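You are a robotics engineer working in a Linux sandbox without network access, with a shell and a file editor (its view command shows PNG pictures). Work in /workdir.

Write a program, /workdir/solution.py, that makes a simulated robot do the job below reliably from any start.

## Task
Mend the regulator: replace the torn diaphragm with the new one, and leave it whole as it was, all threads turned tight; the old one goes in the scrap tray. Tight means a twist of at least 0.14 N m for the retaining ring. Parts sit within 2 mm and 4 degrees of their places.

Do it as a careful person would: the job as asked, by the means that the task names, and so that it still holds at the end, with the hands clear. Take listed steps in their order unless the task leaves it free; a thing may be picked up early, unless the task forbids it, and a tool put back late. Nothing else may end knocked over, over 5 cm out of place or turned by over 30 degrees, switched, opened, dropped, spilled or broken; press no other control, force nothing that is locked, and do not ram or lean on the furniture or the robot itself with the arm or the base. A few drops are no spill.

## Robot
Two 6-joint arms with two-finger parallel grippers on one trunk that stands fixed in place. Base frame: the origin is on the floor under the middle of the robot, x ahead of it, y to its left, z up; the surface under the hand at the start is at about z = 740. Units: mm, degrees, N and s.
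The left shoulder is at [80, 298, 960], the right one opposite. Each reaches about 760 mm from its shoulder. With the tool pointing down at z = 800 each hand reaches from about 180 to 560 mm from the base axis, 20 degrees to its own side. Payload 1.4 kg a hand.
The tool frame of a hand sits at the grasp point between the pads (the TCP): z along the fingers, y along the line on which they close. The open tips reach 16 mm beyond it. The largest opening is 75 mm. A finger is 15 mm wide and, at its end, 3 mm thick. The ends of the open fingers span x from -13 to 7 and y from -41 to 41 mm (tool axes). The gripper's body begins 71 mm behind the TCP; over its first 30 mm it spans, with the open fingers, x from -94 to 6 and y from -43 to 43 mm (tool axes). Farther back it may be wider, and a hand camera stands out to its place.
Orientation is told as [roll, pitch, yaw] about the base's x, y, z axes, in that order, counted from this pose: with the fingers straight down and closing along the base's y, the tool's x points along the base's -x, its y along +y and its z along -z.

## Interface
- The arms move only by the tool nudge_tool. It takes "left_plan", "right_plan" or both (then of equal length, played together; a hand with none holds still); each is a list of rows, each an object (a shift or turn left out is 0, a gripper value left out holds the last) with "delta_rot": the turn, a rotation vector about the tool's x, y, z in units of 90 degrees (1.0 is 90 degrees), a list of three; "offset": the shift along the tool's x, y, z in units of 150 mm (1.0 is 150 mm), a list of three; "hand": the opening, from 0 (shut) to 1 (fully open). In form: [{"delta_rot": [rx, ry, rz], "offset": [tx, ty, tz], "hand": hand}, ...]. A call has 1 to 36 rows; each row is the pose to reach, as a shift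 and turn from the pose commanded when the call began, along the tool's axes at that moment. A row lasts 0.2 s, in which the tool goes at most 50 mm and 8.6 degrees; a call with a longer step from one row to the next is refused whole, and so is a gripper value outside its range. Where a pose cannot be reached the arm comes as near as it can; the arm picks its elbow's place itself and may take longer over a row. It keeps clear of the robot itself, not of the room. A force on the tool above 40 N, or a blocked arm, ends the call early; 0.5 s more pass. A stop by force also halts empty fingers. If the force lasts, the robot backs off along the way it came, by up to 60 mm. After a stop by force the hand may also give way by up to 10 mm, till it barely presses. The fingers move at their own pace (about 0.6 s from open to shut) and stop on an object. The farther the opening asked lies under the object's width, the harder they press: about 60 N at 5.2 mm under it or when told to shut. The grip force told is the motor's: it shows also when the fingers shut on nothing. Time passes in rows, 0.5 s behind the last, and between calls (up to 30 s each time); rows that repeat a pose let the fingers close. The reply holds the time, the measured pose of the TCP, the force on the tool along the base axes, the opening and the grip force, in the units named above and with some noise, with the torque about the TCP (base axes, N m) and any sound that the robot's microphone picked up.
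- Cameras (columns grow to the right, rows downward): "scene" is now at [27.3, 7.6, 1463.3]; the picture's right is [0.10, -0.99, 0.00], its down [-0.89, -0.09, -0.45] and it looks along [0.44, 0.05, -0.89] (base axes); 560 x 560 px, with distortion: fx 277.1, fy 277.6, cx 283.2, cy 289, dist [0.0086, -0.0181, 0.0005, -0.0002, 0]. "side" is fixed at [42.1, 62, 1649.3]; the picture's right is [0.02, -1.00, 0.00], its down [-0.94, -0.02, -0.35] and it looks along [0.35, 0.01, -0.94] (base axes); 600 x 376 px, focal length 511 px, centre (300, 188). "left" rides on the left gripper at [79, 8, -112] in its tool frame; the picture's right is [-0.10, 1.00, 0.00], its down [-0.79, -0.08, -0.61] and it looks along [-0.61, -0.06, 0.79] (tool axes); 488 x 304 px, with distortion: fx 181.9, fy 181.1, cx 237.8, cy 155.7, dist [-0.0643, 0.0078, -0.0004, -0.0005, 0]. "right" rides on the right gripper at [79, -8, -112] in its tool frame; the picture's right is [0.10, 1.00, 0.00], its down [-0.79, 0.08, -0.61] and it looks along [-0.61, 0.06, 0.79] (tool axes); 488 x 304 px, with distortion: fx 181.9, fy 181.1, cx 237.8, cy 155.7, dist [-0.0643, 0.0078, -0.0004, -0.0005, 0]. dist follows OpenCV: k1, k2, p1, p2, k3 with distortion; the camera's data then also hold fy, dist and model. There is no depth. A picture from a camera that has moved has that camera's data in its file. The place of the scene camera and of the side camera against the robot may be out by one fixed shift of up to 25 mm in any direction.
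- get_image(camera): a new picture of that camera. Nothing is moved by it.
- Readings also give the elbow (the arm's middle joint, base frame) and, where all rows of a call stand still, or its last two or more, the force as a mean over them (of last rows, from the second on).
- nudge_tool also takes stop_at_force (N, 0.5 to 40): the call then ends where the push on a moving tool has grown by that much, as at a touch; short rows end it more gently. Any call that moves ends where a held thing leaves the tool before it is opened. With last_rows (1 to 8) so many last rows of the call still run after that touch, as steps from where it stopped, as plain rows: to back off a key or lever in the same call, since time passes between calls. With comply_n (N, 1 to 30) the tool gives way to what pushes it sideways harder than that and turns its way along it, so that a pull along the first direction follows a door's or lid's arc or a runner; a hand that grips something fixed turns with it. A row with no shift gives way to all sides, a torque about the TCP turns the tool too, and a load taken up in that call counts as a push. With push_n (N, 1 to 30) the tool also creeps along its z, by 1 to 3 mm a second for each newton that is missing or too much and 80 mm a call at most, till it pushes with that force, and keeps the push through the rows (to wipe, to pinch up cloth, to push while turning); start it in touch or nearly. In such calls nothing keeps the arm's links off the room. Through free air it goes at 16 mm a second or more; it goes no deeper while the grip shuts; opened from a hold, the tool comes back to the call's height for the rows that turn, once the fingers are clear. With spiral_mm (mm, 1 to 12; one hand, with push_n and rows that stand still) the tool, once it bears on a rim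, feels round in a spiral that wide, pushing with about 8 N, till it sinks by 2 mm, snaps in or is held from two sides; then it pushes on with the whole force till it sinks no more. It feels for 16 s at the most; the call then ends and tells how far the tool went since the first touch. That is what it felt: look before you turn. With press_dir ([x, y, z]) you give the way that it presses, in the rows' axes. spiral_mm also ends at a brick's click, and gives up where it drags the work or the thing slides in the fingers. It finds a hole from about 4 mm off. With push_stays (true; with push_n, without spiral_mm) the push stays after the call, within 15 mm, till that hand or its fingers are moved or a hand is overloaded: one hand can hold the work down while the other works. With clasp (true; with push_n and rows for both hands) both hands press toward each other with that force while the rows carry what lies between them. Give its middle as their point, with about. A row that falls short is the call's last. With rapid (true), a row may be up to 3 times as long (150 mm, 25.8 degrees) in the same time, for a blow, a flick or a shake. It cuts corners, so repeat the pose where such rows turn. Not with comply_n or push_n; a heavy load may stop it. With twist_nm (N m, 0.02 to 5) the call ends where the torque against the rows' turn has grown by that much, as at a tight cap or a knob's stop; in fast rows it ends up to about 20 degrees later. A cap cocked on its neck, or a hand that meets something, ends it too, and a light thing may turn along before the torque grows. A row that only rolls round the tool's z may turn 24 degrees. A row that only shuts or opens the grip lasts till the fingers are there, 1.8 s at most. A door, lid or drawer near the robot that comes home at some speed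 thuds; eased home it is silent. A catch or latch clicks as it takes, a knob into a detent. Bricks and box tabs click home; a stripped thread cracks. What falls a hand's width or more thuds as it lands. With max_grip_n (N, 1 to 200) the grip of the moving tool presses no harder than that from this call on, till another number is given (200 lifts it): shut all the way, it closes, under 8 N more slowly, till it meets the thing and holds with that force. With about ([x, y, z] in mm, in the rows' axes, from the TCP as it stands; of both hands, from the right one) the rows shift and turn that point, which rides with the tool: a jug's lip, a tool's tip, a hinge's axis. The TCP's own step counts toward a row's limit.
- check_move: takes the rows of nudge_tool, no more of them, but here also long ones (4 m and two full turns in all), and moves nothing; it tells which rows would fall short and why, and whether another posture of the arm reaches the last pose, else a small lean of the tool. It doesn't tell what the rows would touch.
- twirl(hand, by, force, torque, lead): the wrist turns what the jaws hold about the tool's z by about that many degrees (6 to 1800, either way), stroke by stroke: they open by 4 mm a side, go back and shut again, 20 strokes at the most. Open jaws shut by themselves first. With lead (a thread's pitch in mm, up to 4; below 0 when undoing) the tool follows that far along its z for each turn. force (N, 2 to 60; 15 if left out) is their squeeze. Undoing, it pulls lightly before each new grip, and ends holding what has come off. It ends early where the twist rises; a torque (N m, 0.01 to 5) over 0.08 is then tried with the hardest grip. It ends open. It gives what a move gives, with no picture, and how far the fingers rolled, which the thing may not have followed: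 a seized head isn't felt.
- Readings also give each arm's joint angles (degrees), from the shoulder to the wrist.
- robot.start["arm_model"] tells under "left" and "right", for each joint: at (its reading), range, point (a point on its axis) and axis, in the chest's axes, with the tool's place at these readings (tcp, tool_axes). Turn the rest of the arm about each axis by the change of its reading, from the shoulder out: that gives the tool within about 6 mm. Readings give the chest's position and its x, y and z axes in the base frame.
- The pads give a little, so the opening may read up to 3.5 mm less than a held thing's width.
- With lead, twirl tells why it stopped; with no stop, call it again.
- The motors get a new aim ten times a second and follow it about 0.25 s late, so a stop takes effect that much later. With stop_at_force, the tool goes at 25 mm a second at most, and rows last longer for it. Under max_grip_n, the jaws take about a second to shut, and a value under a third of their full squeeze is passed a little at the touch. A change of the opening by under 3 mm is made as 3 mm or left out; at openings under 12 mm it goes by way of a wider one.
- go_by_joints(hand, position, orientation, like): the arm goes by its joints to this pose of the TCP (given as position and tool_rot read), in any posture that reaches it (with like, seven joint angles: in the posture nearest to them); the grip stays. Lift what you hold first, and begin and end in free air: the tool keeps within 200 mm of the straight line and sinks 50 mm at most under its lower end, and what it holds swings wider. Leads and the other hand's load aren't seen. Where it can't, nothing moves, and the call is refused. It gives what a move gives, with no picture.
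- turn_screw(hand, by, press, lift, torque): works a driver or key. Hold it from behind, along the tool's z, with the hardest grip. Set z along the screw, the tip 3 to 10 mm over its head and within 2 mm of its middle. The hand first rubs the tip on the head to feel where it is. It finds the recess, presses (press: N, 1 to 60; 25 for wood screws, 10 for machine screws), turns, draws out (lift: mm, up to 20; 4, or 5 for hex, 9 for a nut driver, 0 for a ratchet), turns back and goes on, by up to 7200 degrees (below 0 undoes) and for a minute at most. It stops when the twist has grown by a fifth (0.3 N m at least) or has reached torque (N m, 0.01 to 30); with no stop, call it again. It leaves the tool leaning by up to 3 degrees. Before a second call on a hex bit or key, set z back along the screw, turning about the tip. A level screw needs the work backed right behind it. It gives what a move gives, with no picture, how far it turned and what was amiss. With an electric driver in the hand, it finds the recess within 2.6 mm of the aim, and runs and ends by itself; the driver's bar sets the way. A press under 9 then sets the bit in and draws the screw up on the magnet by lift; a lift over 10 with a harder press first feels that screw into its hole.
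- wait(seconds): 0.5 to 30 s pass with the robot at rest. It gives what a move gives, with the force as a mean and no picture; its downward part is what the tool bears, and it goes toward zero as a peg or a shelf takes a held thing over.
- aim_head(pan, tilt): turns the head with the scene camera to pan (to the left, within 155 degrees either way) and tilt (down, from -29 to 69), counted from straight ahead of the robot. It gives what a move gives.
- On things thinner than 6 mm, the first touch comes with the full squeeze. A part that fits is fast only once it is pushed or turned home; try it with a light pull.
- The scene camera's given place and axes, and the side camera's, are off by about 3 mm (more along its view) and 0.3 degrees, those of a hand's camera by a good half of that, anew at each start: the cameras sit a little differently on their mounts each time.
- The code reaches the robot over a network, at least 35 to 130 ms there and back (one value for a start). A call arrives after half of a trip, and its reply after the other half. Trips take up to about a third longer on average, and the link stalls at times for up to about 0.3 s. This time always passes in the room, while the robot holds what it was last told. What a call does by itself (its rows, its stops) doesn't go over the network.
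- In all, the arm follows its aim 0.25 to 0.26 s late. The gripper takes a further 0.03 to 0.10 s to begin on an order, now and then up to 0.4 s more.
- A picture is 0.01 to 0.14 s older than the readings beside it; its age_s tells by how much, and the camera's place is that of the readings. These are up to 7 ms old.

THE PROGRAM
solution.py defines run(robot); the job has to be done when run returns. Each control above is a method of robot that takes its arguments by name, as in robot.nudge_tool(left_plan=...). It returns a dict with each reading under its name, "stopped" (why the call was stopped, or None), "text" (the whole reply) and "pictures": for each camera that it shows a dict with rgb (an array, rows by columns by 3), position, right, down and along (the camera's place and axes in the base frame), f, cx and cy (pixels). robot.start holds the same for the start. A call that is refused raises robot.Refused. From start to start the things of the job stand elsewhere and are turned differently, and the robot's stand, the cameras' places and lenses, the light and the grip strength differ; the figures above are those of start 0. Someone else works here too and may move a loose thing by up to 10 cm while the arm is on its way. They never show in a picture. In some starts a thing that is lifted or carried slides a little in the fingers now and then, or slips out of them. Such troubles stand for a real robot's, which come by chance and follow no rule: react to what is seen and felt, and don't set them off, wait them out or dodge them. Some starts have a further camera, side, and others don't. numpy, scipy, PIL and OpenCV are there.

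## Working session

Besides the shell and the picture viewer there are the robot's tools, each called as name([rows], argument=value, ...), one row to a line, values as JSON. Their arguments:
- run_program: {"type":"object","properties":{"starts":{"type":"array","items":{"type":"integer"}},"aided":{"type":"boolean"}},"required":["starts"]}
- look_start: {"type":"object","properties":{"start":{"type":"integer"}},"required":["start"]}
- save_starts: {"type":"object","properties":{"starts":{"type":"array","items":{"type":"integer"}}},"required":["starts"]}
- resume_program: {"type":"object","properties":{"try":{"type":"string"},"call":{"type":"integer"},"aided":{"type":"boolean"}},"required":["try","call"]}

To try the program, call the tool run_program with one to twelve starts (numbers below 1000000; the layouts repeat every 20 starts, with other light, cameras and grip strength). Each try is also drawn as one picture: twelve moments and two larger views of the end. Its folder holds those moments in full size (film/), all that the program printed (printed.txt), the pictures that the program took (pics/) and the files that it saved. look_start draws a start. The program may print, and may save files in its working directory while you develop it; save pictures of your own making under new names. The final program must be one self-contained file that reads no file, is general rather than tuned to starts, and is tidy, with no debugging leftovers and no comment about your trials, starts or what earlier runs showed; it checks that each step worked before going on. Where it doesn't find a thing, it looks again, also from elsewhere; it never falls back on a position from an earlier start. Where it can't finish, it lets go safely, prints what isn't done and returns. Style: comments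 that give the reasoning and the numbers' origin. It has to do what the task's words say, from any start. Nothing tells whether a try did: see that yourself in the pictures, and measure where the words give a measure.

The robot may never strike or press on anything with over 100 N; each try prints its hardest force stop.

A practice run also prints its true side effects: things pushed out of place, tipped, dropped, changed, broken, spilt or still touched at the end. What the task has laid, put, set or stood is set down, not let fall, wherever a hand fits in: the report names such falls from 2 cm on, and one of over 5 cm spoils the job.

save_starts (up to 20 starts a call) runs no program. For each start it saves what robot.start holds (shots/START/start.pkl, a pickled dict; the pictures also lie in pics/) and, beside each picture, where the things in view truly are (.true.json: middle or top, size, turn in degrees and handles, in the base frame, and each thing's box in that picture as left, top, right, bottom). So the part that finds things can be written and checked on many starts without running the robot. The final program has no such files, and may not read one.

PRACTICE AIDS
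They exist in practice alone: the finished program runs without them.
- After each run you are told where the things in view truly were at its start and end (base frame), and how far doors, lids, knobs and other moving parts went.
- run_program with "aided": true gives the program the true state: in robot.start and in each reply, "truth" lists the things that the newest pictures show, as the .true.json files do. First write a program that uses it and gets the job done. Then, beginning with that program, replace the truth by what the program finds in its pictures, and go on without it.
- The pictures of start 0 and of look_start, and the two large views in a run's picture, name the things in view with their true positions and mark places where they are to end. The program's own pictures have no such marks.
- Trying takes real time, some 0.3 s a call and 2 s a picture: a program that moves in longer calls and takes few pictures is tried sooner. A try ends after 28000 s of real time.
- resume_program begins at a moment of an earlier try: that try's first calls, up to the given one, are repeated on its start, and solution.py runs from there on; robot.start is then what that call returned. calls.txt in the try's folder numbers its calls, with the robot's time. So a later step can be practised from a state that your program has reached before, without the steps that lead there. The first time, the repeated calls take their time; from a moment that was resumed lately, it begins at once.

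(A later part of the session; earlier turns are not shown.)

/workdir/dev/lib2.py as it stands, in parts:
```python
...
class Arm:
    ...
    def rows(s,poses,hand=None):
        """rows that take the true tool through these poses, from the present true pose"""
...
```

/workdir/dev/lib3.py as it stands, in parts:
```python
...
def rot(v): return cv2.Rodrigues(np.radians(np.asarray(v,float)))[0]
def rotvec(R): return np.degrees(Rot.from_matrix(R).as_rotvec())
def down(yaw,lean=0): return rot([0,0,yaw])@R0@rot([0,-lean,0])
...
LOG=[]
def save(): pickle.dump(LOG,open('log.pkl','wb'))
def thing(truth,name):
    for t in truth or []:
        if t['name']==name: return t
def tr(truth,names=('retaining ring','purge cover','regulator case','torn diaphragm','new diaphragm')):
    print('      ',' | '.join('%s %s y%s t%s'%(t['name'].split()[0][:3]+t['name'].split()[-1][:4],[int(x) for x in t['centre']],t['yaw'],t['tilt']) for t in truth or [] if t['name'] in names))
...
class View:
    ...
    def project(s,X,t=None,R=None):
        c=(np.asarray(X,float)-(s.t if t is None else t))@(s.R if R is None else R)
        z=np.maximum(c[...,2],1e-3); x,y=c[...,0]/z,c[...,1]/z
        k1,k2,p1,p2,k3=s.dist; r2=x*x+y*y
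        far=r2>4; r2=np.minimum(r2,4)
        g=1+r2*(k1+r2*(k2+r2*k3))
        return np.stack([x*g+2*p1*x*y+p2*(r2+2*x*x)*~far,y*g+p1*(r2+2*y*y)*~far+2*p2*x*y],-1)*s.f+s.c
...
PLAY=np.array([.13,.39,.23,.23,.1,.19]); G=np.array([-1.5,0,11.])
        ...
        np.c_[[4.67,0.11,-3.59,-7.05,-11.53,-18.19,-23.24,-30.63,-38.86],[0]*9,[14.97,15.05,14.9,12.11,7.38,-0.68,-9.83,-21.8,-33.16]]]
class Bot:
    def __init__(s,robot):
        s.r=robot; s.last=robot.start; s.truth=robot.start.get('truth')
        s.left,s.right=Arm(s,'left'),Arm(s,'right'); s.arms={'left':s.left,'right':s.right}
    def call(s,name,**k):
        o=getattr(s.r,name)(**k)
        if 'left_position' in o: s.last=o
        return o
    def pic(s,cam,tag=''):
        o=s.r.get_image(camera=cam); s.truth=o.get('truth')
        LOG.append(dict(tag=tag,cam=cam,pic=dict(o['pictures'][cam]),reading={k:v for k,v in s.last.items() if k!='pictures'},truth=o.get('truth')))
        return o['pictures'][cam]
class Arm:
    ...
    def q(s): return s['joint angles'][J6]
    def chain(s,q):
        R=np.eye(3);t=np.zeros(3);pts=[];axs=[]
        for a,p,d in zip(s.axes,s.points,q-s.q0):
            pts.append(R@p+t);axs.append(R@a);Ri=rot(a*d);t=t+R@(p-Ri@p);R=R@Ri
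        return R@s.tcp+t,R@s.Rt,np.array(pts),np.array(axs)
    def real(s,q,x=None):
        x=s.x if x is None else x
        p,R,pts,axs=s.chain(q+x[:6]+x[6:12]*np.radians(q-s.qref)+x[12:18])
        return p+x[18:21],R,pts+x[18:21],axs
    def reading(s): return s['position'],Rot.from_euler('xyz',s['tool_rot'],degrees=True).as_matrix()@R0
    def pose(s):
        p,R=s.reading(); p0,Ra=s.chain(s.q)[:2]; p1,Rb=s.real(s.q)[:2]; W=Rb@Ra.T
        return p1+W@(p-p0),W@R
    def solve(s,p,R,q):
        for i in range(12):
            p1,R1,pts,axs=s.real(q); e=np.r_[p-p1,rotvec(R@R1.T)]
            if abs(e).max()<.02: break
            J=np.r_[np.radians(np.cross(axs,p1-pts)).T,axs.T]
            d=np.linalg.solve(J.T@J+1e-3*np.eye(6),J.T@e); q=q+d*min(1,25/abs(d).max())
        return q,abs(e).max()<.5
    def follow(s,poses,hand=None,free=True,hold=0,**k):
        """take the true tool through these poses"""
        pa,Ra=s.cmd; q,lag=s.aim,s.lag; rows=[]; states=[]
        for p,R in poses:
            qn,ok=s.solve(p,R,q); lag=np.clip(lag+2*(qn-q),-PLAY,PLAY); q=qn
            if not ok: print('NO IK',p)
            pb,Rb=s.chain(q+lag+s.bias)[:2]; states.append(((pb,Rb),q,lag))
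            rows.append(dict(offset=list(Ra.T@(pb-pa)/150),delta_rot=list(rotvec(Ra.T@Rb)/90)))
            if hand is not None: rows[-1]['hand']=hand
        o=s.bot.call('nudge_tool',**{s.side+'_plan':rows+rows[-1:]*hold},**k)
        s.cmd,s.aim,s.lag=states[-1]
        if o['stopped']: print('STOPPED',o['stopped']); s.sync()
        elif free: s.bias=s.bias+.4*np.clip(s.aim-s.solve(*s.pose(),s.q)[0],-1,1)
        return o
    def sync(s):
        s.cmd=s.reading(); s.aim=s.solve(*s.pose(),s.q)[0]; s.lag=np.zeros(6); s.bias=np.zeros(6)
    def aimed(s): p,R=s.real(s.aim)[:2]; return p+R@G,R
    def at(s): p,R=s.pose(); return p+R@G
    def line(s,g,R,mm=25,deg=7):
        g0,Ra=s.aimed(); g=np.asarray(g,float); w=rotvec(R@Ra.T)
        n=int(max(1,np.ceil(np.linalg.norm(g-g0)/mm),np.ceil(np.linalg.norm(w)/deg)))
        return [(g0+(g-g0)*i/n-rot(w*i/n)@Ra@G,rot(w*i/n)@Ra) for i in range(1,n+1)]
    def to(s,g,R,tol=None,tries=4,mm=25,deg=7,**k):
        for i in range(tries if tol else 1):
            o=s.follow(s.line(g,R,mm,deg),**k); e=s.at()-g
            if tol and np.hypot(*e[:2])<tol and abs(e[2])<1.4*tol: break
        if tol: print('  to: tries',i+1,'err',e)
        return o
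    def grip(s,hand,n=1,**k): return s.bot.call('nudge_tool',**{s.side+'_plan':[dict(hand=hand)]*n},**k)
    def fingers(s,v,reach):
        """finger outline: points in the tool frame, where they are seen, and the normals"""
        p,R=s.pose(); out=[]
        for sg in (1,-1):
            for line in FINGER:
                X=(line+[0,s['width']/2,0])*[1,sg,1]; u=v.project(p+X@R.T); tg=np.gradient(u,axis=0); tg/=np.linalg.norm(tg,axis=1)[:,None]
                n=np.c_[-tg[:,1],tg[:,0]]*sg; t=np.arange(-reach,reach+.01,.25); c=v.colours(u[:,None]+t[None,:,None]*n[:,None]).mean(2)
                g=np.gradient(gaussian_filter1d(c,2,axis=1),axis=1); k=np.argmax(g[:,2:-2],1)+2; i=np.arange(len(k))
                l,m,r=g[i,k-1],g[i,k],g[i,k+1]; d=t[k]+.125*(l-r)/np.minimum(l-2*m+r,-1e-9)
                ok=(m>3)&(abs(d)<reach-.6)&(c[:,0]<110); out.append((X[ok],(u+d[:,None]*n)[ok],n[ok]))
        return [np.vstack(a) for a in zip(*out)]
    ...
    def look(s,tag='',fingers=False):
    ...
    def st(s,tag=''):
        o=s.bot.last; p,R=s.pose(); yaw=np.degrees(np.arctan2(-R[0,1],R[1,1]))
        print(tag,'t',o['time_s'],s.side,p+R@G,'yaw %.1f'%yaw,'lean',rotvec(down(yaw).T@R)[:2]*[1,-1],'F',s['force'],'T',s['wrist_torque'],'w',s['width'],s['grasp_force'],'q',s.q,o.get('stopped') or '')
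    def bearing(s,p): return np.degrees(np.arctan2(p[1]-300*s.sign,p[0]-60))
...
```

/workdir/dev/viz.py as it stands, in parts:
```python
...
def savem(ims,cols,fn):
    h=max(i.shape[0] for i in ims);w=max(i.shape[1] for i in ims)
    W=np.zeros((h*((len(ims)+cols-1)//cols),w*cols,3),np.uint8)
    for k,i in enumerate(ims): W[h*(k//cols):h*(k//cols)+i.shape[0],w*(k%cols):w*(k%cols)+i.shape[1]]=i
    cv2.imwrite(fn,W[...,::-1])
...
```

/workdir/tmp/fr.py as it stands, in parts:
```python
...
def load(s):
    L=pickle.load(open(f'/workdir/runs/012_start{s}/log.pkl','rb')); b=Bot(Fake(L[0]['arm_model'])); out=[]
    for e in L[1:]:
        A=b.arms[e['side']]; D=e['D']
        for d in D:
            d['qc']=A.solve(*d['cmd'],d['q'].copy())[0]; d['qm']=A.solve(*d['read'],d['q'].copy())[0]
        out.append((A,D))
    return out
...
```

resume_program(try="runs/015_start0", call=434, aided=true)

```text
start 0: the program ran to its end; ended at 542 s after 81 calls; force stops 0; side effects: ss case is still touched; ss ring is still touched; picture: runs/016_start0/film.png
truly, at the start (base frame, mm): new diaphragm middle [325.0, 205.0, 771.0], turned 90.0 degrees; purge cover middle [380.0, 70.0, 792.0], turned -90.0 degrees; retaining ring middle [380.0, 70.0, 785.0], turned -90.0 degrees; scrap top [410.0, -125.0, 755.0], turned -90.0 degrees; scrap tray middle [410.0, -125.0, 765.0], turned -90.0 degrees; regulator case middle [363.0, 68.0, 769.0], turned -90.0 degrees; regulator job board middle [355.0, 70.0, 752.0], turned -90.0 degrees; regulator leaflet middle [645.0, 73.0, 873.0], turned -94.0 degrees
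truly, at the end (base frame, mm): purge cover middle [393.0, 57.0, 792.0], turned -120.0 degrees; retaining ring middle [393.0, 57.0, 785.0], turned 121.0 degrees; torn diaphragm middle [408.0, -125.0, 761.0], turned -106.0 degrees; scrap top [411.0, -126.0, 755.0], turned -90.0 degrees; regulator case middle [378.0, 64.0, 769.0], turned -125.0 degrees; regulator job board middle [356.0, 69.0, 752.0], turned -90.0 degrees; scrap tray middle [411.0, -126.0, 765.0], turned -90.0 degrees; regulator leaflet middle [645.0, 73.0, 873.0], turned -94.0 degrees; blue hose middle [502.0, -355.0, 744.0]; red hose middle [502.0, -473.0, 744.0]; blue hose plug middle [608.0, -387.0, 747.0], turned -90.0 degrees; blue hose plug middle [608.0, -323.0, 747.0], turned -90.0 degrees; red hose plug middle [608.0, -441.0, 747.0], turned -90.0 degrees; red hose plug middle [608.0, -505.0, 747.0], turned -90.0 degrees; green hose plug middle [608.0, -559.0, 747.0], turned -90.0 degrees
[387, 63, 785] y159.0 t0 | regcase [370, 66, 769] y-107.0 t0

yaw -20 t 521.4 left [387.51  61.32 784.6 ] yaw -54.7 lean [ 0.02 15.22] F [-3.5  3.2 24. ] T [-0.26  0.18  0.02] w 57.7 58.9 q [ 34.4  36.6  99.9  31.8  83.2 -19.1] 
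       retring [388, 63, 785] y155.0 t0 | regcase [371, 66, 769] y-107.0 t0

yaw -24 t 523.7 left [387.84  61.05 784.54] yaw -58.6 lean [-0.11 15.45] F [-3.9  2.6 24.3] T [-0.11  0.21  0.02] w 57.7 59.0 q [ 34.4  36.6  99.9  31.9  82.2 -23. ] 
       retring [388, 63, 785] y151.0 t0 | regcase [371, 66, 769] y-108.0 t0

yaw -28 t 525.9 left [388.33  60.53 784.55] yaw -62.5 lean [-0.23 15.46] F [-4.3  4.2 22.7] T [-0.16  0.35  0.05] w 57.7 59.4 q [ 34.4  36.7  99.7  32.3  81.3 -26.8] 
       retring [388, 62, 785] y148.0 t0 | regcase [372, 66, 769] y-109.0 t0

yaw -32 t 528.3 left [389.73  59.26 784.73] yaw -66.8 lean [-0.44 15.85] F [-3.8  3.7 23.3] T [-0.22  0.42 -0.01] w 57.7 59.0 q [ 34.4  36.8  99.4  32.5  80.3 -31. ] 
       retring [390, 61, 785] y143.0 t0 | regcase [373, 65, 769] y-113.0 t0

yaw -36 t 530.5 left [390.48  58.04 784.61] yaw -70.4 lean [-0.43 16.06] F [-2.2  2.3 22.6] T [-0.14  0.45 -0.02] w 57.4 58.9 q [ 34.3  37.1  99.   33.1  79.3 -34.7] 
       retring [390, 60, 785] y140.0 t0 | regcase [374, 65, 769] y-115.0 t0

yaw -40 t 532.8 left [390.54  58.16 784.26] yaw -74.1 lean [-0.89 16.16] F [-4.1  2.8 23.5] T [-0.14  0.19  0.07] w 57.4 58.6 q [ 34.3  37.   99.2  33.1  78.7 -38.3] 
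       retring [391, 60, 785] y136.0 t0 | regcase [374, 65, 769] y-116.0 t0

yaw -44 t 535.1 left [390.79  58.08 784.14] yaw -78.0 lean [-1.05 16.15] F [-3.4  2.5 23.2] T [-0.11  0.28  0.08] w 57.4 58.5 q [ 34.3  37.2  98.9  33.9  78.  -42.2] 
       retring [391, 60, 785] y133.0 t0 | regcase [375, 65, 769] y-117.0 t0

yaw -48 t 537.4 left [391.44  57.46 784.1 ] yaw -82.1 lean [-1.28 15.93] F [-5.   2.7 22.3] T [-0.12  0.29  0.08] w 57.4 58.8 q [ 34.4  37.5  98.3  34.8  77.4 -46.2] 
       retring [392, 59, 785] y129.0 t0 | regcase [376, 65, 769] y-118.0 t0

yaw -52 t 539.6 left [392.23  57.   784.04] yaw -86.2 lean [-1.7 16. ] F [-3.   2.9 21.6] T [-0.1   0.42  0.02] w 57.4 58.8 q [ 34.4  37.6  98.1  35.4  76.8 -50.4] 
       retring [392, 58, 785] y125.0 t0 | regcase [377, 65, 769] y-121.0 t0

yaw -56 t 541.9 left [392.77  55.63 783.85] yaw -90.2 lean [-1.91 16.27] F [-3.3  3.4 24.5] T [-0.02  0.52  0.04] w 57.4 59.2 q [ 34.4  37.8  97.8  36.   75.9 -54.5] 
       retring [393, 57, 785] y121.0 t1 | regcase [378, 64, 769] y-125.0 t0
```

```bash
cd /workdir; grep -v "^look" runs/016_start0/printed.txt | cut -c1-200 | head -50
```

```text
start t 465.6 left [380.63  65.62 814.83] yaw -124.4 lean [ 0.01 12.85] F [ 0.8 -0.2 -1.4] T [0.   0.01 0.01] w 74.8 0.1 q [ 35.2  36.1  92.2  54.1  75.4 -89.1] 
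       retring [381, 67, 785] y172.0 t0 | regcase [364, 70, 769] y-106.0 t0
  to: tries 3 err [0.32 0.28 0.64]
grip t 474.9 left [381.05  67.27 786.46] yaw -35.8 lean [ 0.01 13.01] F [-0.8 -0.1  0.3] T [0.   0.02 0.  ] w 57.7 59.7 q [34.4 36.1 99.9 33.3 88.  -0.7] 
d10 t 477.3 left [381.33  67.57 786.16] yaw -35.8 lean [ 0.01 13.01] F [-0.5 -0.1  5.7] T [-0.01  0.05 -0.01] w 57.7 60.0 q [34.4 36.2 99.9 33.2 88.  -0.7] 
d20 t 479.6 left [381.58  67.84 785.61] yaw -35.8 lean [ 0.1  13.31] F [-0.8  0.5 12.1] T [0.09 0.04 0.01] w 57.7 60.4 q [ 34.3  36.1 100.2  32.8  87.9  -0.7] 
d30 t 482.0 left [381.78  67.64 785.23] yaw -35.9 lean [ 0.1  13.31] F [-1.6  0.6 16.4] T [ 0.09  0.   -0.02] w 57.7 60.1 q [ 34.3  36.1 100.3  32.6  87.9  -0.7] 
d40 t 484.4 left [382.11  67.43 784.75] yaw -35.9 lean [ 0.1 13.4] F [-6.5  3.5 21.9] T [0.08 0.02 0.01] w 57.7 60.0 q [ 34.3  36.1 100.3  32.4  87.9  -0.8] 
d55 t 486.9 left [382.11  67.12 784.16] yaw -35.9 lean [ 0.1 13.5] F [-6.2  4.3 28.9] T [ 0.06 -0.03  0.03] w 57.7 59.8 q [ 34.3  36.2 100.4  32.2  87.9  -0.7] 
d40 t 489.5 left [382.91  66.69 785.32] yaw -35.9 lean [ 0.1 13.7] F [-2.5  2.1 19.6] T [ 0.12 -0.02 -0.01] w 57.7 59.5 q [ 34.3  36.1 100.4  32.2  87.9  -0.7] 
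5 0 13 0 t 491.7 left [383.38  66.98 784.88] yaw -36.1 lean [ 0.19 12.89] F [-5.   2.3 18.8] T [ 0.08 -0.14  0.01] w 57.7 60.5 q [34.2 36.8 99.1 33.5 87.8 -1. ] 
-5 0 13 0 t 494.0 left [382.08  64.83 785.24] yaw -36.3 lean [-0.1  14.79] F [-2.9  2.5 18.7] T [-0.01  0.05  0.03] w 57.7 59.3 q [ 34.7  35.3 101.8  30.4  88.1  -1. ] 
0 5 13 0 t 496.4 left [383.85  66.6  784.84] yaw -36.3 lean [ 0.07 14.58] F [-4.8  1.9 17.2] T [ 0.06 -0.13  0.  ] w 57.7 59.8 q [ 34.2  35.6 101.3  30.8  87.8  -1.2] 
0 -5 13 0 t 498.9 left [382.86  64.06 784.9 ] yaw -36.0 lean [ 0.01 13.6 ] F [-4.6  4.9 19.7] T [-0.09 -0.05 -0.03] w 57.7 59.7 q [34.7 36.5 99.8 32.5 88.  -0.6] 
0 0 15 0 t 501.1 left [384.37  65.42 784.91] yaw -35.9 lean [-0.02 16.29] F [-4.3  2.2 19.2] T [ 0.17 -0.04  0.02] w 57.7 60.1 q [ 34.4  34.6 103.4  28.1  88.   -0.9] 
0 0 11 0 t 503.2 left [384.24  65.23 784.51] yaw -36.2 lean [ 0.1  12.29] F [-4.4  3.  18.3] T [-0.15 -0.06 -0.02] w 57.7 60.1 q [34.4 37.7 97.7 34.7 87.9 -1. ] 
0 0 13 2 t 505.4 left [385.39  65.12 784.61] yaw -36.7 lean [ 1.09 14.47] F [-3.7  1.2 19.8] T [ 0.35 -0.12  0.05] w 57.7 58.8 q [ 33.8  36.1 100.6  31.2  86.5  -1.9] 
0 0 13 -2 t 507.6 left [384.8   62.9  784.68] yaw -35.6 lean [-0.55 14.91] F [-3.2  3.4 16.7] T [-0.28  0.23 -0.06] w 57.7 59.3 q [ 34.9  35.9 100.9  30.6  88.8  -0.1] 
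0 0 13 0 t 509.7 left [386.37  64.08 784.32] yaw -35.8 lean [ 0.09 14.99] F [-3.6  1.4 16.8] T [-0.08 -0.02  0.01] w 57.7 59.4 q [ 34.3  36.  100.8  30.5  87.9  -0.7] 
pressed t 509.7 left [386.37  64.08 784.32] yaw -35.8 lean [ 0.09 14.99] F [-3.6  1.4 16.8] T [-0.08 -0.02  0.01] w 57.7 59.4 q [ 34.3  36.  100.8  30.5  87.9  -0.7] 
       retring [386, 64, 785] y174.0 t0 | regcase [369, 67, 769] y-106.0 t0
yaw -4 t 512.2 left [387.21  63.25 784.72] yaw -39.7 lean [ 0.13 15.08] F [-4.8  3.2 24.2] T [-0.1   0.01  0.04] w 57.7 59.3 q [ 34.3  36.2 100.6  30.7  86.9  -4.6] 
       retring [386, 64, 785] y170.0 t0 | regcase [369, 67, 769] y-106.0 t0

yaw -8 t 514.5 left [387.34  62.95 784.84] yaw -43.4 lean [ 0.07 15.06] F [-4.7  3.6 24.5] T [-0.1  -0.01  0.03] w 57.7 59.6 q [ 34.4  36.3 100.5  30.9  85.9  -8.2] 
       retring [387, 64, 785] y166.0 t0 | regcase [370, 66, 769] y-106.0 t0

yaw -12 t 516.7 left [387.49  62.65 784.74] yaw -47.5 lean [ 0.09 15.21] F [-5.3  3.9 24.6] T [-0.05  0.06  0.04] w 57.7 59.6 q [ 34.3  36.3 100.4  31.   84.8 -12.1] 
       retring [387, 64, 785] y162.0 t0 | regcase [370, 66, 769] y-107.0 t0

yaw -16 t 519.2 left [387.63  61.51 784.84] yaw -50.7 lean [-0.02 15.19] F [-4.4  3.4 23.8] T [-0.15  0.09  0.05] w 57.7 59.3 q [ 34.4  36.4 100.2  31.2  84.1 -15.2] 
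       retring [387, 63, 785] y159.0 t0 | regcase [370, 66, 769] y-107.0 t0

yaw -20 t 521.4 left [387.51  61.32 784.6 ] yaw -54.7 lean [ 0.02 15.22] F [-3.5  3.2 24. ] T [-0.26  0.18  0.02] w 57.7 58.9 q [ 34.4  36.6  99.9  31.8  83.2 -19.1] 
       retring [388, 63, 785] y155.0 t0 | regcase [371, 66, 769] y-107.0 t0

yaw -24 t 523.7 left [387.84  61.05 784.54] yaw -58.6 lean [-0.11 15.45] F [-3.9  2.6 24.3] T [-0.11  0.21  0.02] w 57.7 59.0 q [ 34.4  36.6  99.9  31.9  82.2 -23. ] 
       retring [388, 63, 785] y151.0 t0 | regcase [371, 66, 769] y-108.0 t0

yaw -28 t 525.9 left [388.33  60.53 784.55] yaw -62.5 lean [-0.23 15.46] F [-4.3  4.2 22.7] T [-0.16  0.35  0.05] w 57.7 59.4 q [ 34.4  36.7  99.7  32.3  81.3 -26.8] 
       retring [388, 62, 785] y148.0 t0 | regcase [372, 66, 769] y-109.0 t0

yaw -32 t 528.3 left [389.73  59.26 784.73] yaw -66.8 lean [-0.44 15.85] F [-3.8  3.7 23.3] T [-0.22  0.42 -0.01] w 57.7 59.0 q [ 34.4  36.8  99.4  32.5  80.3 -31. ] 
       retring [390, 61, 785] y143.0 t0 | regcase [373, 65, 769] y-113.0 t0

yaw -36 t 530.5 left [390.48  58.04 784.61] yaw -70.4 lean [-0.43 16.06] F [-2.2  2.3 22.6] T [-0.14  0.45 -0.02] w 57.4 58.9 q [ 34.3  37.1  99.   33.1  79.3 -34.7] 
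       retring [390, 60, 785] y140.0 t0 | regcase [374, 65, 769] y-115.0 t0

yaw -40 t 532.8 left [390.54  58.16 784.26] yaw -74.1 lean [-0.89 16.16] F [-4.1  2.8 23.5] T [-0.14  0.19  0.07] w 57.4 58.6 q [ 34.3  37.   99.2  33.1  78.7 -38.3] 
       retring [391, 60, 785] y136.0 t0 | regcase [374, 65, 769] y-116.0 t0
```

```bash
cd /workdir; cat > tmp/k2.py <<'E'
import sys; sys.path.insert(0,'/workdir/dev')
from lib3 import *
D=pickle.load(open('runs/016_start0/log.pkl','rb'))[-1]['D']
E=[];Ta=[]
for d in D:
    p0,Ra,pts,axs=d['jac']; e=d['qc']-d['qs']; ta=-(np.cross(axs,p0-pts)@d['F']/1000+axs@d['T']); E.append(e);Ta.append(ta); print(e,ta)
E=np.array(E);Ta=np.array(Ta)
print([np.polyfit(np.radians(E[:,j]),Ta[:,j],1).round(2) for j in range(6)],np.array([np.corrcoef(E[:,j],Ta[:,j])[0,1] for j in range(6)]))
E
python tmp/k2.py
```

```text
[-0.09  0.6   0.64 -0.61  0.16  0.04] [-0.21 -0.01 -0.18 -0.16  0.1  -0.03]
[-0.18  1.74  1.42 -2.55  0.07 -0.35] [-0.15  2.02  1.05 -0.12  0.13 -0.02]
[-0.09  3.11  1.55 -3.79  0.17 -0.35] [-0.01  4.24  2.16 -0.29  0.02 -0.02]
[-0.1   4.28  2.12 -5.55  0.19 -0.27] [-0.19  5.75  2.84 -0.41  0.09 -0.01]
[-0.09  5.56  2.48 -7.11  0.19 -0.27] [-0.33  6.85  1.87 -1.78  0.2  -0.07]
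[-0.13  7.61  2.81 -9.44  0.18 -0.3 ] [ 0.01  9.45  3.34 -1.75  0.09 -0.06]
[-0.11  4.88  1.98 -6.41  0.19 -0.28] [ 0.1   6.69  2.95 -0.77 -0.05  0.01]
[-0.41  5.63  1.86 -7.09  0.11 -0.46] [-0.38  6.17  2.05 -1.24  0.12 -0.05]
[ 0.19  4.95  2.29 -5.69  0.19  0.54] [ 0.17  6.29  2.62 -0.8   0.05 -0.05]
[-0.64  5.3   1.84 -5.45  0.03 -0.49] [-0.47  5.65  1.92 -1.02  0.17 -0.05]
[ 0.38  5.75  1.64 -6.26  0.26  0.43] [ 0.49  6.34  1.85 -1.44 -0.07  0.05]
[-0.19  5.05  2.16 -6.17 -0.05 -0.34] [-0.25  6.3   2.38 -0.94  0.04 -0.04]
[-0.09  5.56  1.7  -5.44  0.33 -0.09] [-0.05  6.09  2.02 -1.2   0.2  -0.02]
[-0.51  4.88  2.18 -5.81 -0.83 -0.16] [-0.4   6.69  2.81 -0.86 -0.01 -0.08]
[ 0.45  5.05  1.87 -5.27  1.65  0.2 ] [ 0.3   5.48  1.92 -0.99  0.27  0.01]
[-0.13  4.96  1.83 -5.    0.05 -0.49] [-0.36  5.75  2.34 -0.69  0.29 -0.09]
[ 0.05  7.01  2.51 -6.92  0.23 -0.54] [-0.02  8.19  3.18 -1.14  0.22 -0.12]
[ 0.09  6.94  2.57 -6.75  0.24 -0.83] [ 0.12  8.29  3.2  -1.17  0.16 -0.11]
[ 0.19  6.96  2.37 -6.39  0.46 -0.76] [ 0.09  8.15  2.9  -1.4   0.18 -0.16]
[ 0.1   6.81  2.46 -6.47  0.25 -1.67] [ 0.15  8.07  3.16 -1.12  0.24 -0.18]
[ 0.19  6.76  2.42 -6.46  0.48 -1.6 ] [ 0.26  8.27  3.5  -0.96  0.33 -0.17]
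[ 0.25  6.82  2.25 -6.13  0.59 -1.67] [-0.03  8.29  3.47 -1.04  0.35 -0.21]
[ 0.25  6.7   2.46 -6.18  0.64 -1.77] [ 0.43  7.4   2.57 -1.45  0.27 -0.27]
[ 0.3   6.64  2.56 -5.86  0.91 -1.48] [ 0.32  7.78  2.99 -1.26  0.4  -0.24]
[ 0.35  6.45  2.82 -5.79  1.15 -1.84] [ 0.23  7.82  3.56 -0.83  0.4  -0.2 ]
[ 0.32  6.63  2.37 -5.18  0.99 -2.13] [ 0.04  8.08  3.3  -1.03  0.35 -0.3 ]
[ 0.37  6.57  2.43 -5.14  1.08 -2.2 ] [ 0.12  7.99  3.4  -0.97  0.34 -0.31]
[ 0.29  6.33  2.83 -5.36  0.99 -2.19] [-0.19  7.44  2.67 -1.34  0.47 -0.39]
[ 0.31  6.36  2.73 -5.01  1.03 -2.05] [ 0.28  7.33  2.99 -1.08  0.3  -0.28]
[ 0.34  6.27  2.79 -4.75  1.4  -1.99] [ 0.4   8.26  3.33 -1.3   0.28 -0.35]
[array([44.96, -0.03]), array([69.23, -0.07]), array([80.64, -0.49]), array([11.67,  0.13]), array([11.05,  0.11]), array([ 7.56, -0.02])] [0.82 0.97 0.85 0.76 0.7  0.94]
```

```bash
cd /workdir; df -h /workdir | tail -1; python - <<'E'
s=open('dev/lib3.py').read()
i=s.index('    def follow(s,poses'); j=s.index('    def fingers(s,v,reach):')
new='''    def follow(s,poses,hand=None,free=True,hold=0,**k):
        """take the true tool through these poses"""
        pa,Ra=s.cmd; q,lag=s.aim,s.lag; rows=[]; states=[]
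        for g,R,push in poses:
            qn,ok=s.solve(g-R@G,R,q); lag=np.clip(lag+2*(qn-q),-PLAY,PLAY); q=qn
            if not ok: print('NO IK',g)
            pts,axs=s.real(q)[2:]; bend=np.degrees(np.cross(axs,g-pts)@(-push*UP)/1000/STIFF)
            pb,Rb=s.chain(q+lag+s.bias+bend)[:2]; states.append(((pb,Rb),q,lag,push))
            rows.append(dict(offset=list(Ra.T@(pb-pa)/150),delta_rot=list(rotvec(Ra.T@Rb)/90)))
            if hand is not None: rows[-1]['hand']=hand
        o=s.bot.call('nudge_tool',**{s.side+'_plan':rows+rows[-1:]*hold},**k)
        s.cmd,s.aim,s.lag,s.push=states[-1]; s.states=states
        if o['stopped']: print('STOPPED',o['stopped']); s.sync()
        elif free and not s.push: s.bias=s.bias+.4*np.clip(s.aim-s.solve(*s.pose(),s.q)[0],-1,1)
        return o
    def sync(s):
        s.cmd=s.reading(); s.aim=s.solve(*s.pose(),s.q)[0]; s.lag=np.zeros(6); s.bias=np.zeros(6); s.push=0
    def aimed(s): p,R=s.real(s.aim)[:2]; return p+R@G,R
    def at(s): p,R=s.pose(); return p+R@G
    def line(s,g,R,mm=25,deg=7,push=0):
        g0,Ra=s.aimed(); g=np.asarray(g,float); w=rotvec(R@Ra.T)
        n=int(max(1,np.ceil(np.linalg.norm(g-g0)/mm),np.ceil(np.linalg.norm(w)/deg),np.ceil(abs(push-s.push)/4)))
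        return [(g0+(g-g0)*i/n,rot(w*i/n)@Ra,s.push+(push-s.push)*i/n) for i in range(1,n+1)]
    def to(s,g,R,tol=None,tries=4,mm=25,deg=7,push=0,**k):
        for i in range(tries if tol else 1):
            o=s.follow(s.line(g,R,mm,deg,push),**k); e=s.at()-g
            if tol and np.hypot(*e[:2])<tol and abs(e[2])<1.4*tol: break
        if tol: print('  to: tries',i+1,'err',e)
        return o
    def grip(s,hand,n=1,**k): return s.bot.call('nudge_tool',**{s.side+'_plan':[dict(hand=hand)]*n},**k)
'''
s=s[:i]+new+s[j:]
s=s.replace("class Bot:","STIFF=np.array([75,75,75,10,10,10.])\nclass Bot:")
open('dev/lib3.py','w').write(s)
E
cat > dev/e16.py <<'E'
def run(robot):
    b=Bot(robot); LOG.append(dict(arm_model=robot.start['arm_model'],cam=None)); T=b.left
    e=pickle.load(open('/workdir/runs/015_start0/log.pkl','rb'))[-8]; T.x,T.P,b.board=e['x'],e['P'],e['board']; T.sync()
    def P(n): return np.array(thing(b.truth,n)['centre'])
    def see(tag): T.st(tag); T.look(tag); tr(b.truth,('retaining ring','regulator case'))
    see('start'); c=P('retaining ring'); be=T.bearing(c); D=[]
    def at(p,z,yaw,lean=13,roll=0,**k): return T.to([p[0],p[1],z],down(be+yaw,lean)@rot([roll,0,0]),**k)
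    def rec(tag):
        T.st(tag); D.append(dict(qc=T.aim+T.lag+T.bias,q=T.q,qs=T.solve(*T.pose(),T.q)[0],F=T['force'],T=T['wrist_torque'],jac=T.chain(T.q),tag=tag))
    at(c,815,45); at(c,815,80); T.look(); at(c,788.5,80,tol=1,mm=8); T.grip(0); c=T.at(); rec('grip')
    for f in (10,20,25): at(c,c[2],80,push=f,hold=3); rec('f%d'%f)
    for y in range(72,-20,-8): at(c,c[2],y,push=25,deg=4,hold=3); rec('yaw %d'%y); b.pic('left'); tr(b.truth,('retaining ring','regulator case'))
    at(c,c[2],-30,push=25,deg=4,hold=3); rec('more')
    at(c,c[2],-22,push=25,deg=4,hold=3); rec('back')
    o=at(c,c[2],-80,push=25,deg=3,twist_nm=.15); rec('twist'); print(o['text']); b.pic('left'); tr(b.truth,('retaining ring','regulator case'))
    T.grip(0,n=4); rec('still')
    LOG.append(dict(D=D)); save()
E
cat dev/lib3.py dev/e16.py > solution.py
```

```text
/dev/vda        252G  1.9G   80G   3% /
```

resume_program(try="runs/015_start0", call=434, aided=true)

```text
start 0: the program ran to its end; ended at 511 s after 41 calls; force stops 0; side effects: ss ring is still touched; picture: runs/017_start0/film.png
truly, at the start (base frame, mm): new diaphragm middle [325.0, 205.0, 771.0], turned 90.0 degrees; purge cover middle [380.0, 70.0, 792.0], turned -90.0 degrees; retaining ring middle [380.0, 70.0, 785.0], turned -90.0 degrees; scrap top [410.0, -125.0, 755.0], turned -90.0 degrees; scrap tray middle [410.0, -125.0, 765.0], turned -90.0 degrees; regulator case middle [363.0, 68.0, 769.0], turned -90.0 degrees; regulator job board middle [355.0, 70.0, 752.0], turned -90.0 degrees; regulator leaflet middle [645.0, 73.0, 873.0], turned -94.0 degrees
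truly, at the end (base frame, mm): purge cover middle [385.0, 72.0, 792.0], turned -172.0 degrees; retaining ring middle [385.0, 71.0, 785.0], turned 68.0 degrees; torn diaphragm middle [407.0, -124.0, 761.0], turned -106.0 degrees; scrap top [410.0, -125.0, 755.0], turned -90.0 degrees; regulator case middle [381.0, 88.0, 769.0], turned -177.0 degrees; regulator job board middle [355.0, 70.0, 752.0], turned -90.0 degrees; scrap tray middle [410.0, -125.0, 765.0], turned -90.0 degrees; regulator leaflet middle [645.0, 73.0, 873.0], turned -94.0 degrees; blue hose middle [502.0, -355.0, 744.0]; red hose middle [502.0, -473.0, 744.0]; blue hose plug middle [608.0, -387.0, 747.0], turned -90.0 degrees; blue hose plug middle [608.0, -323.0, 747.0], turned -90.0 degrees; red hose plug middle [608.0, -441.0, 747.0], turned -90.0 degrees; red hose plug middle [608.0, -505.0, 747.0], turned -90.0 degrees; green hose plug middle [608.0, -559.0, 747.0], turned -90.0 degrees
45 11.85] F [ 0.8 -0.2 24.3] T [-0.14 -0.22  0.25] w 57.7 59.4 q [ 34.4  36.3 100.4  34.1  89.    1. ] 
       retring [381, 71, 785] y94.0 t0 | regcase [370, 84, 769] y-148.0 t0
yaw -8 t 502.9 left [377.45  72.13 783.78] yaw -41.9 lean [-0.32 11.8 ] F [-0.4  0.4 23.4] T [-0.11 -0.14  0.23] w 57.7 59.6 q [ 34.4  36.3 100.3  34.1  87.2  -6.9] 
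       retring [382, 71, 785] y86.0 t0 | regcase [372, 85, 769] y-156.0 t0
yaw -16 t 504.8 left [378.71  71.98 784.12] yaw -49.8 lean [-0.24 11.81] F [-0.1 -0.4 24.1] T [-0.19 -0.17  0.25] w 57.7 59.2 q [ 34.5  36.5  99.9  34.7  85.5 -14.5] 
       retring [382, 71, 785] y78.0 t0 | regcase [375, 87, 769] y-164.0 t0
more t 506.8 left [379.06  73.07 783.55] yaw -63.7 lean [-0.1  11.49] F [-0.9  0.  24.8] T [-0.16 -0.11  0.27] w 57.7 59.5 q [ 34.4  36.8  99.3  36.3  82.8 -28.3] 
back t 508.4 left [378.99  73.   783.49] yaw -59.3 lean [-0.37 11.5 ] F [ 2.2 -0.2 24.2] T [-0.14 -0.02 -0.13] w 57.4 59.5 q [ 34.5  36.7  99.6  35.6  83.8 -24. ] 
STOPPED stopped in row 3 (left hand): the torque grew by the amount asked; the commanded pose is now the measured one
twist t 509.5 left [384.87  70.6  787.2 ] yaw -59.6 lean [-0.78 12.67] F [ 0.1 -0.5  0.8] T [-0.01 -0.02  0.01] w 57.4 59.9 q [ 34.3  36.5  99.   35.2  83.6 -24.5] stopped in row 3 (left hand): the torque grew by the amount asked; the commanded pose is now the measured one
time_s: 509.5
left_position: [382.9, 79.8, 794.8]
left_tool_rot: [-1.9, -11.1, -59.1]
left_force: [0.1, -0.5, 0.8]
left_wrist_torque: [-0.01, -0.02, 0.01]
left_width: 57.4
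left_grasp_force: 59.9
left_joint angles: [34.3, 36.5, 0.0, 99.0, 35.2, 83.6, -24.5]
left_elbow: [206.1, 200.0, 1172.1]
right_position: [302.9, -372.8, 961.9]
right_tool_rot: [3.0, -2.1, -2.9]
right_force: [-0.6, 0.2, -0.5]
right_wrist_torque: [0.01, -0.01, -0.01]
right_width: 30.2
right_grasp_force: 0.0
right_joint angles: [-16.6, 4.2, 0.0, 104.0, 70.4, 86.5, -13.7]
right_elbow: [98.1, -311.1, 1223.1]
left joints allow a turn about the tool's z of: [90.0, -150.0]
chest position: [-0.1, 0.1, 960.0]
chest axes: [[1.0, 0.0, 0.0], [0.0, 1.0, 0.0], [0.0, 0.0, 1.0]]
head pan, tilt: [5.9, 63.5]
stopped in row 3 (left hand): the torque grew by the amount asked; the commanded pose is now the measured one
       retring [385, 71, 785] y68.0 t0 | regcase [381, 88, 769] y-177.0 t0
still t 511.0 left [384.65  70.61 786.99] yaw -59.7 lean [-0.78 12.56] F [ 0.2 -0.1  0.6] T [-0.04 -0.03  0.03] w 57.4 59.6 q [ 34.3  36.5  99.1  35.2  83.6 -24.6]
```

```bash
cd /workdir; grep -v "^look" runs/017_start0/printed.txt | cut -c1-160 | head -36
```

```text
start t 465.6 left [380.63  65.62 814.83] yaw -124.4 lean [ 0.01 12.85] F [ 0.8 -0.2 -1.4] T [0.   0.01 0.01] w 74.8 0.1 q [ 35.2  36.1  92.2  54.1  75.4 -89.1]
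       retring [381, 67, 785] y172.0 t0 | regcase [364, 70, 769] y-106.0 t0
  to: tries 4 err [-0.34  0.5  -1.49]
grip t 477.4 left [381.05  67.12 787.5 ] yaw 44.1 lean [-0.16 13.08] F [-0.6 -0.4 -0.1] T [-0.04  0.   -0.01] w 57.7 60.0 q [ 34.3  38.2  95.5  46.4 101.3  78.8
f10 t 479.2 left [380.72  67.94 786.56] yaw 44.0 lean [-0.36 13.08] F [ 1.1 -1.3 11.4] T [0.17 0.11 0.  ] w 57.7 60.0 q [ 34.3  38.4  95.5  46.5 101.4  78.7] 
f20 t 481.0 left [380.22  68.8  785.22] yaw 44.1 lean [-0.65 13.18] F [ 0.3 -1.  20. ] T [ 0.08 -0.02  0.02] w 57.7 59.7 q [ 34.2  38.5  95.6  46.5 101.5  78.7]
f25 t 482.6 left [378.21  70.22 783.77] yaw 44.0 lean [-1.04 13.19] F [ 0.1 -0.9 25.7] T [ 0.13 -0.1   0.01] w 57.7 59.5 q [ 34.3  38.5  96.   46.4 101.6  78.6]
yaw 72 t 484.2 left [378.33  70.38 783.82] yaw 36.3 lean [-1.05 12.98] F [-0.7 -0.3 24.8] T [ 0.08 -0.18  0.03] w 57.7 59.7 q [ 34.2  38.2  96.6  44.5 101.   70
       retring [381, 68, 785] y164.0 t0 | regcase [364, 70, 769] y-106.0 t0
yaw 64 t 486.0 left [378.25  70.64 783.75] yaw 28.6 lean [-0.89 12.91] F [ 0.4 -1.2 23.7] T [ 0.14 -0.13  0.05] w 57.7 60.1 q [ 34.3  37.7  97.5  42.3 100.4  62
       retring [381, 68, 785] y157.0 t0 | regcase [364, 70, 769] y-106.0 t0
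yaw 56 t 487.9 left [377.98  70.31 783.72] yaw 20.9 lean [-0.96 12.8 ] F [ 0.   0.1 23.1] T [ 0.02 -0.17  0.09] w 57.7 60.2 q [34.4 37.4 98.  40.6 99.6 55.2] 
       retring [381, 68, 785] y149.0 t0 | regcase [364, 70, 769] y-106.0 t0
yaw 48 t 489.8 left [377.82  69.84 783.78] yaw 13.3 lean [-0.95 12.64] F [ 0.1 -1.  24.5] T [ 0.   -0.22  0.14] w 57.7 59.9 q [34.5 37.2 98.5 39.  98.5 47.5] 
       retring [381, 68, 785] y141.0 t0 | regcase [364, 71, 769] y-107.0 t0
yaw 40 t 491.7 left [377.83  69.57 783.96] yaw 5.8 lean [-0.84 12.63] F [ 0.8 -0.9 24.1] T [ 0.07 -0.21  0.22] w 57.7 59.4 q [34.5 36.9 99.1 37.5 97.2 40.1] 
       retring [381, 68, 785] y134.0 t0 | regcase [364, 71, 769] y-109.0 t0
yaw 32 t 493.5 left [376.85  69.67 784.17] yaw -2.1 lean [-0.78 12.37] F [ 0.  -0.2 23.2] T [-0.03 -0.25  0.19] w 57.7 59.6 q [34.5 36.6 99.6 36.3 95.7 32.2] 
       retring [381, 69, 785] y126.0 t0 | regcase [364, 74, 769] y-117.0 t0
yaw 24 t 495.4 left [377.13  70.47 783.94] yaw -9.9 lean [-0.61 12.25] F [ 0.3  0.1 23.2] T [ 0.04 -0.13  0.27] w 57.7 59.3 q [ 34.5  36.4 100.   35.2  94.1  24
       retring [381, 69, 785] y118.0 t0 | regcase [365, 77, 769] y-124.0 t0
yaw 16 t 497.3 left [377.02  71.11 783.73] yaw -18.0 lean [-0.74 12.07] F [ 0.1  0.  23.8] T [-0.17 -0.19  0.23] w 57.7 59.7 q [ 34.5  36.4 100.1  34.6  92.5  1
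       retring [381, 70, 785] y110.0 t0 | regcase [367, 79, 769] y-133.0 t0
yaw 8 t 499.1 left [378.05  70.86 784.46] yaw -25.7 lean [-0.55 12.04] F [ 0.5 -0.7 22.9] T [-0.13 -0.22  0.25] w 57.7 59.9 q [ 34.4  36.4 100.   34.3  90.7   8
       retring [381, 70, 785] y102.0 t0 | regcase [368, 82, 769] y-140.0 t0
yaw 0 t 501.0 left [377.11  72.13 784.06] yaw -33.8 lean [-0.45 11.85] F [ 0.8 -0.2 24.3] T [-0.14 -0.22  0.25] w 57.7 59.4 q [ 34.4  36.3 100.4  34.1  89.    1
       retring [381, 71, 785] y94.0 t0 | regcase [370, 84, 769] y-148.0 t0
yaw -8 t 502.9 left [377.45  72.13 783.78] yaw -41.9 lean [-0.32 11.8 ] F [-0.4  0.4 23.4] T [-0.11 -0.14  0.23] w 57.7 59.6 q [ 34.4  36.3 100.3  34.1  87.2  -
       retring [382, 71, 785] y86.0 t0 | regcase [372, 85, 769] y-156.0 t0
yaw -16 t 504.8 left [378.71  71.98 784.12] yaw -49.8 lean [-0.24 11.81] F [-0.1 -0.4 24.1] T [-0.19 -0.17  0.25] w 57.7 59.2 q [ 34.5  36.5  99.9  34.7  85.5 -
       retring [382, 71, 785] y78.0 t0 | regcase [375, 87, 769] y-164.0 t0
more t 506.8 left [379.06  73.07 783.55] yaw -63.7 lean [-0.1  11.49] F [-0.9  0.  24.8] T [-0.16 -0.11  0.27] w 57.7 59.5 q [ 34.4  36.8  99.3  36.3  82.8 -28.
back t 508.4 left [378.99  73.   783.49] yaw -59.3 lean [-0.37 11.5 ] F [ 2.2 -0.2 24.2] T [-0.14 -0.02 -0.13] w 57.4 59.5 q [ 34.5  36.7  99.6  35.6  83.8 -24.
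STOPPED stopped in row 3 (left hand): the torque grew by the amount asked; the commanded pose is now the measured one
twist t 509.5 left [384.87  70.6  787.2 ] yaw -59.6 lean [-0.78 12.67] F [ 0.1 -0.5  0.8] T [-0.01 -0.02  0.01] w 57.4 59.9 q [ 34.3  36.5  99.   35.2  83.6 -24
time_s: 509.5
```

```bash
cd /workdir; cat > tmp/r.py <<'E'
import sys; sys.path.insert(0,'/workdir/dev')
from lib3 import *
class R: pass
r=R(); r.start=pickle.load(open(f'shots/0/start.pkl','rb')); b=Bot(r); T=b.left
print(T.range.T, T.points, T.tcp)
for d in (200,250,300,400,480,505,540,580,620):
  for lean in (13,20,30,40):
    out=[]
    for z,yaw in ((765,0),(830,0),(830,88),(830,60)):
        g=np.array([60+d,300,z]); R_=down(yaw,lean); q,ok=T.solve(g-R_@G,R_,np.array([0,40,85,35,90,yaw*1.])); q,ok=T.solve(g-R_@G,R_,q); out.append(str(q[1:].round().astype(int)) if ok else '-')
    print(d,lean,*out)
E
python tmp/r.py
```

```text
[[-148.  -88.    2.  -88.    2. -118.]
 [ 173.  118.  175.   88.  178.  118.]] [[  59.78  300.12  919.1 ]
 [  79.68  297.73  960.  ]
 [ 129.68  291.75 1219.1 ]
 [ 379.4   261.75 1238.7 ]
 [ 418.    257.17 1164.5 ]
 [ 378.6   261.85 1129.4 ]] [333.6  261.73 998.8 ]
200 13 [  4 154   9  90   0] [-10 147  31  90   0] [ -7 144  43 103  88] [ -9 145  37 101  59]
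200 20 [ -2 161   1  90   0] [-18 153  25  90   0] [ -6 143  45 110  94] [-12 148  36 108  64]
200 30 [ -8 171 -13  90   0] [-30 162  18  90   0] [ -3 142  48 119 105] [-14 151  34 119  72]
200 40 [ -8 181 -34  90   0] [-42 171  12  90   0] [  4 139  53 127 116] [-12 152  34 130  82]
250 13 [ 13 143  12  90   0] [  1 136  30  90   0] [  4 133  43 103  88] [  2 134  36 101  59]
250 20 [  8 150   2  90   0] [ -5 143  22  90   0] [  4 132  44 110  93] [  0 138  34 108  63]
250 30 [  4 161 -14  90   0] [-14 153  10  90   0] [  7 131  47 120 101] [ -2 141  30 118  69]
250 40 [  4 171 -35  90   0] [-22 163  -2  90   0] [ 12 129  52 128 111] [ -2 144  28 129  75]
300 13 [ 21 130  15  90   0] [ 11 125  31  90   0] [ 14 121  45 103  88] [ 13 123  38 101  59]
300 20 [ 17 138   5  90   0] [  6 132  22  90   0] [ 14 121  46 110  92] [ 10 126  34 108  62]
300 30 [ 13 149 -12  90   0] [ -2 143   8  90   0] [ 17 119  49 120  99] [  8 131  30 118  66]
300 40 [ 12 159 -31  90   0] [ -7 154  -7  90   0] [ 21 117  53 129 107] [  8 134  26 128  71]
400 13 [ 38 102  27  90   0] [31 97 39 90  0] [ 33  92  54 103  88] [ 32  95  47 101  59]
400 20 [ 33 112  15  90   0] [ 25 107  28  90   0] [ 34  92  55 110  91] [ 29  99  42 108  61]
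400 30 [ 28 124  -2  90   0] [ 18 120  12  90   0] [ 35  91  57 120  96] [ 27 105  35 117  64]
400 40 [ 26 135 -21  90   0] [ 14 132  -5  90   0] [ 38  89  61 129 102] [ 25 110  29 127  66]
480 13 [54 73 41 90  0] [49 67 52 90  0] [ 53  59  68 103  88] [ 51  63  60 101  59]
480 20 [47 86 27 90  0] [41 80 38 90  0] [ 53  59  69 110  91] [ 47  70  54 108  61]
480 30 [ 41 101   8  90   0] [33 97 20 90  0] [ 54  57  71 120  95] [ 43  79  45 117  62]
480 40 [ 37 114 -11  90   0] [ 28 110   2  90   0] [ 58  54  75 130 100] [ 40  86  37 127  64]
505 13 [60 61 46 90  0] [56 53 58 90  0] [ 62  42  76 103  88] [ 59  48  67 101  59]
505 20 [53 76 32 90  0] [47 70 43 90  0] [ 62  42  77 110  90] [ 54  58  59 108  61]
505 30 [45 93 12 90  0] [38 88 23 90  0] [ 64  40  79 120  94] [ 49  68  50 117  62]
505 40 [ 41 106  -7  90   0] [ 32 103   4  90   0] [ 68  34  84 130  99] [ 46  77  41 127  63]
540 13 [74 33 60 90  0] - - -
540 20 [61 58 40 90  0] [58 51 51 90  0] - [ 70  27  74 108  60]
540 30 [52 79 18 90  0] [46 75 29 90  0] - [ 59  48  58 117  62]
540 40 [47 95 -2 90  0] [39 92  9 90  0] - [ 55  61  48 127  62]
580 13 - - - -
580 20 [84 14 62 90  0] - - -
580 30 [62 61 27 90  0] [57 55 38 90  0] - -
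580 40 [54 80  5 90  0] [48 77 16 90  0] - [ 71  28  63 126  62]
620 13 - - - -
620 20 - - - -
620 30 [79 26 45 90  0] - - -
620 40 [64 62 15 90  0] [58 57 25 90  0] - -
```

```bash
cd /workdir; cat > tmp/ov.py <<'E'
import sys; sys.path.insert(0,'/workdir/dev')
from lib3 import *
import viz
def views(run):
    out=[]
    for e in pickle.load(open(f'runs/{run}/log.pkl','rb')):
        if e.get('cam') in('left','right') and 't' in e:
            v=View(e['pic']); v.t,v.R=e['t'],e['R']; v.e=e; out.append(v)
    return out
def crop(v,p,half=36,px=420,gain=1):
    u=v.project(np.array(p,float)); d=np.linalg.norm(np.array(p)-v.t); h=half*v.f[0]/d*1.1; sc=px/(2*h)
    M=np.array([[sc,0,px/2-sc*u[0]],[0,sc,px/2-sc*u[1]]])
    return cv2.warpAffine(np.clip(255*(v.rgb/255)**(1/gain),0,255).astype(np.uint8),M,(px,px),flags=cv2.INTER_CUBIC),M
if __name__=='__main__':
    V=views('013_start0'); W=views('014_start0'); X=views('011_start0')
    for n,VV in(('013',V),('014',W),('011',X)): print(n,[(i,v.e['tag']) for i,v in enumerate(VV)])
    ims=[]
    for v,n in [(V[4],'torn diaphragm'),(V[5],'new diaphragm'),(V[11],'torn diaphragm'),(V[23],'new diaphragm'),(V[24],'new diaphragm'),(V[-1],'new diaphragm'),(W[4],'purge cover'),(V[11],'purge cover'),(W[16],'purge cover'),(W[17],'retaining ring'),(W[18],'retaining ring'),(X[4],'retaining ring')]:
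        im,M=crop(v,thing(v.e['truth'],n)['centre'],gain=1.3); ims.append(im)
    viz.savem(ims,4,'tmp/a.png')
E
python tmp/ov.py
```

```text
013 [(0, 'cal'), (1, 'cal'), (2, 'cal'), (3, 'cal'), (4, 'over old'), (5, 'near old'), (6, 'at old'), (7, 'grip'), (8, 'up'), (9, 'over tray'), (10, 'low'), (11, 'down'), (12, 'in tray'), (13, 'cal'), (14, 'cal'), (15, 'cal'), (16, 'cal'), (17, 'empty'), (18, 'empty'), (19, 'empty'), (20, 'empty'), (21, 'empty'), (22, 'empty'), (23, 'over new'), (24, 'near new'), (25, 'at new'), (26, 'grip'), (27, 'up'), (28, 'over case'), (29, 'near case'), (30, 'z797'), (31, 'z793'), (32, 'z789'), (33, 'z786'), (34, 'z783'), (35, 'open'), (36, 'new in')]
014 [(0, 'cal'), (1, 'cal'), (2, 'cal'), (3, 'cal'), (4, 'over cover'), (5, 'near'), (6, 'at'), (7, 'grip'), (8, 'up'), (9, 'over case'), (10, 'near case'), (11, 'z800'), (12, 'z796'), (13, 'z792'), (14, 'z788'), (15, 'open'), (16, 'cover in'), (17, 'over ring'), (18, 'near'), (19, 'at'), (20, 'grip'), (21, 'up'), (22, 'over case'), (23, 'near case'), (24, 'z798'), (25, 'z794'), (26, 'z790'), (27, 'z786'), (28, 'z782'), (29, 'z778')]
011 [(0, 'cal'), (1, 'cal'), (2, 'cal'), (3, 'cal'), (4, 'hover'), (5, 'grip'), (6, 'lifted'), (7, 'up'), (8, 'low'), (9, 'down'), (10, 'open'), (11, 'ring on mat'), (12, 'over cover'), (13, 'at cover'), (14, 'grip'), (15, 'up'), (16, 'low'), (17, 'down'), (18, 'open'), (19, 'cover on mat'), (20, 'inside'), (21, 'inside'), (22, 'inside'), (23, 'inside'), (24, 'inside'), (25, 'inside'), (26, 'inside')]
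```

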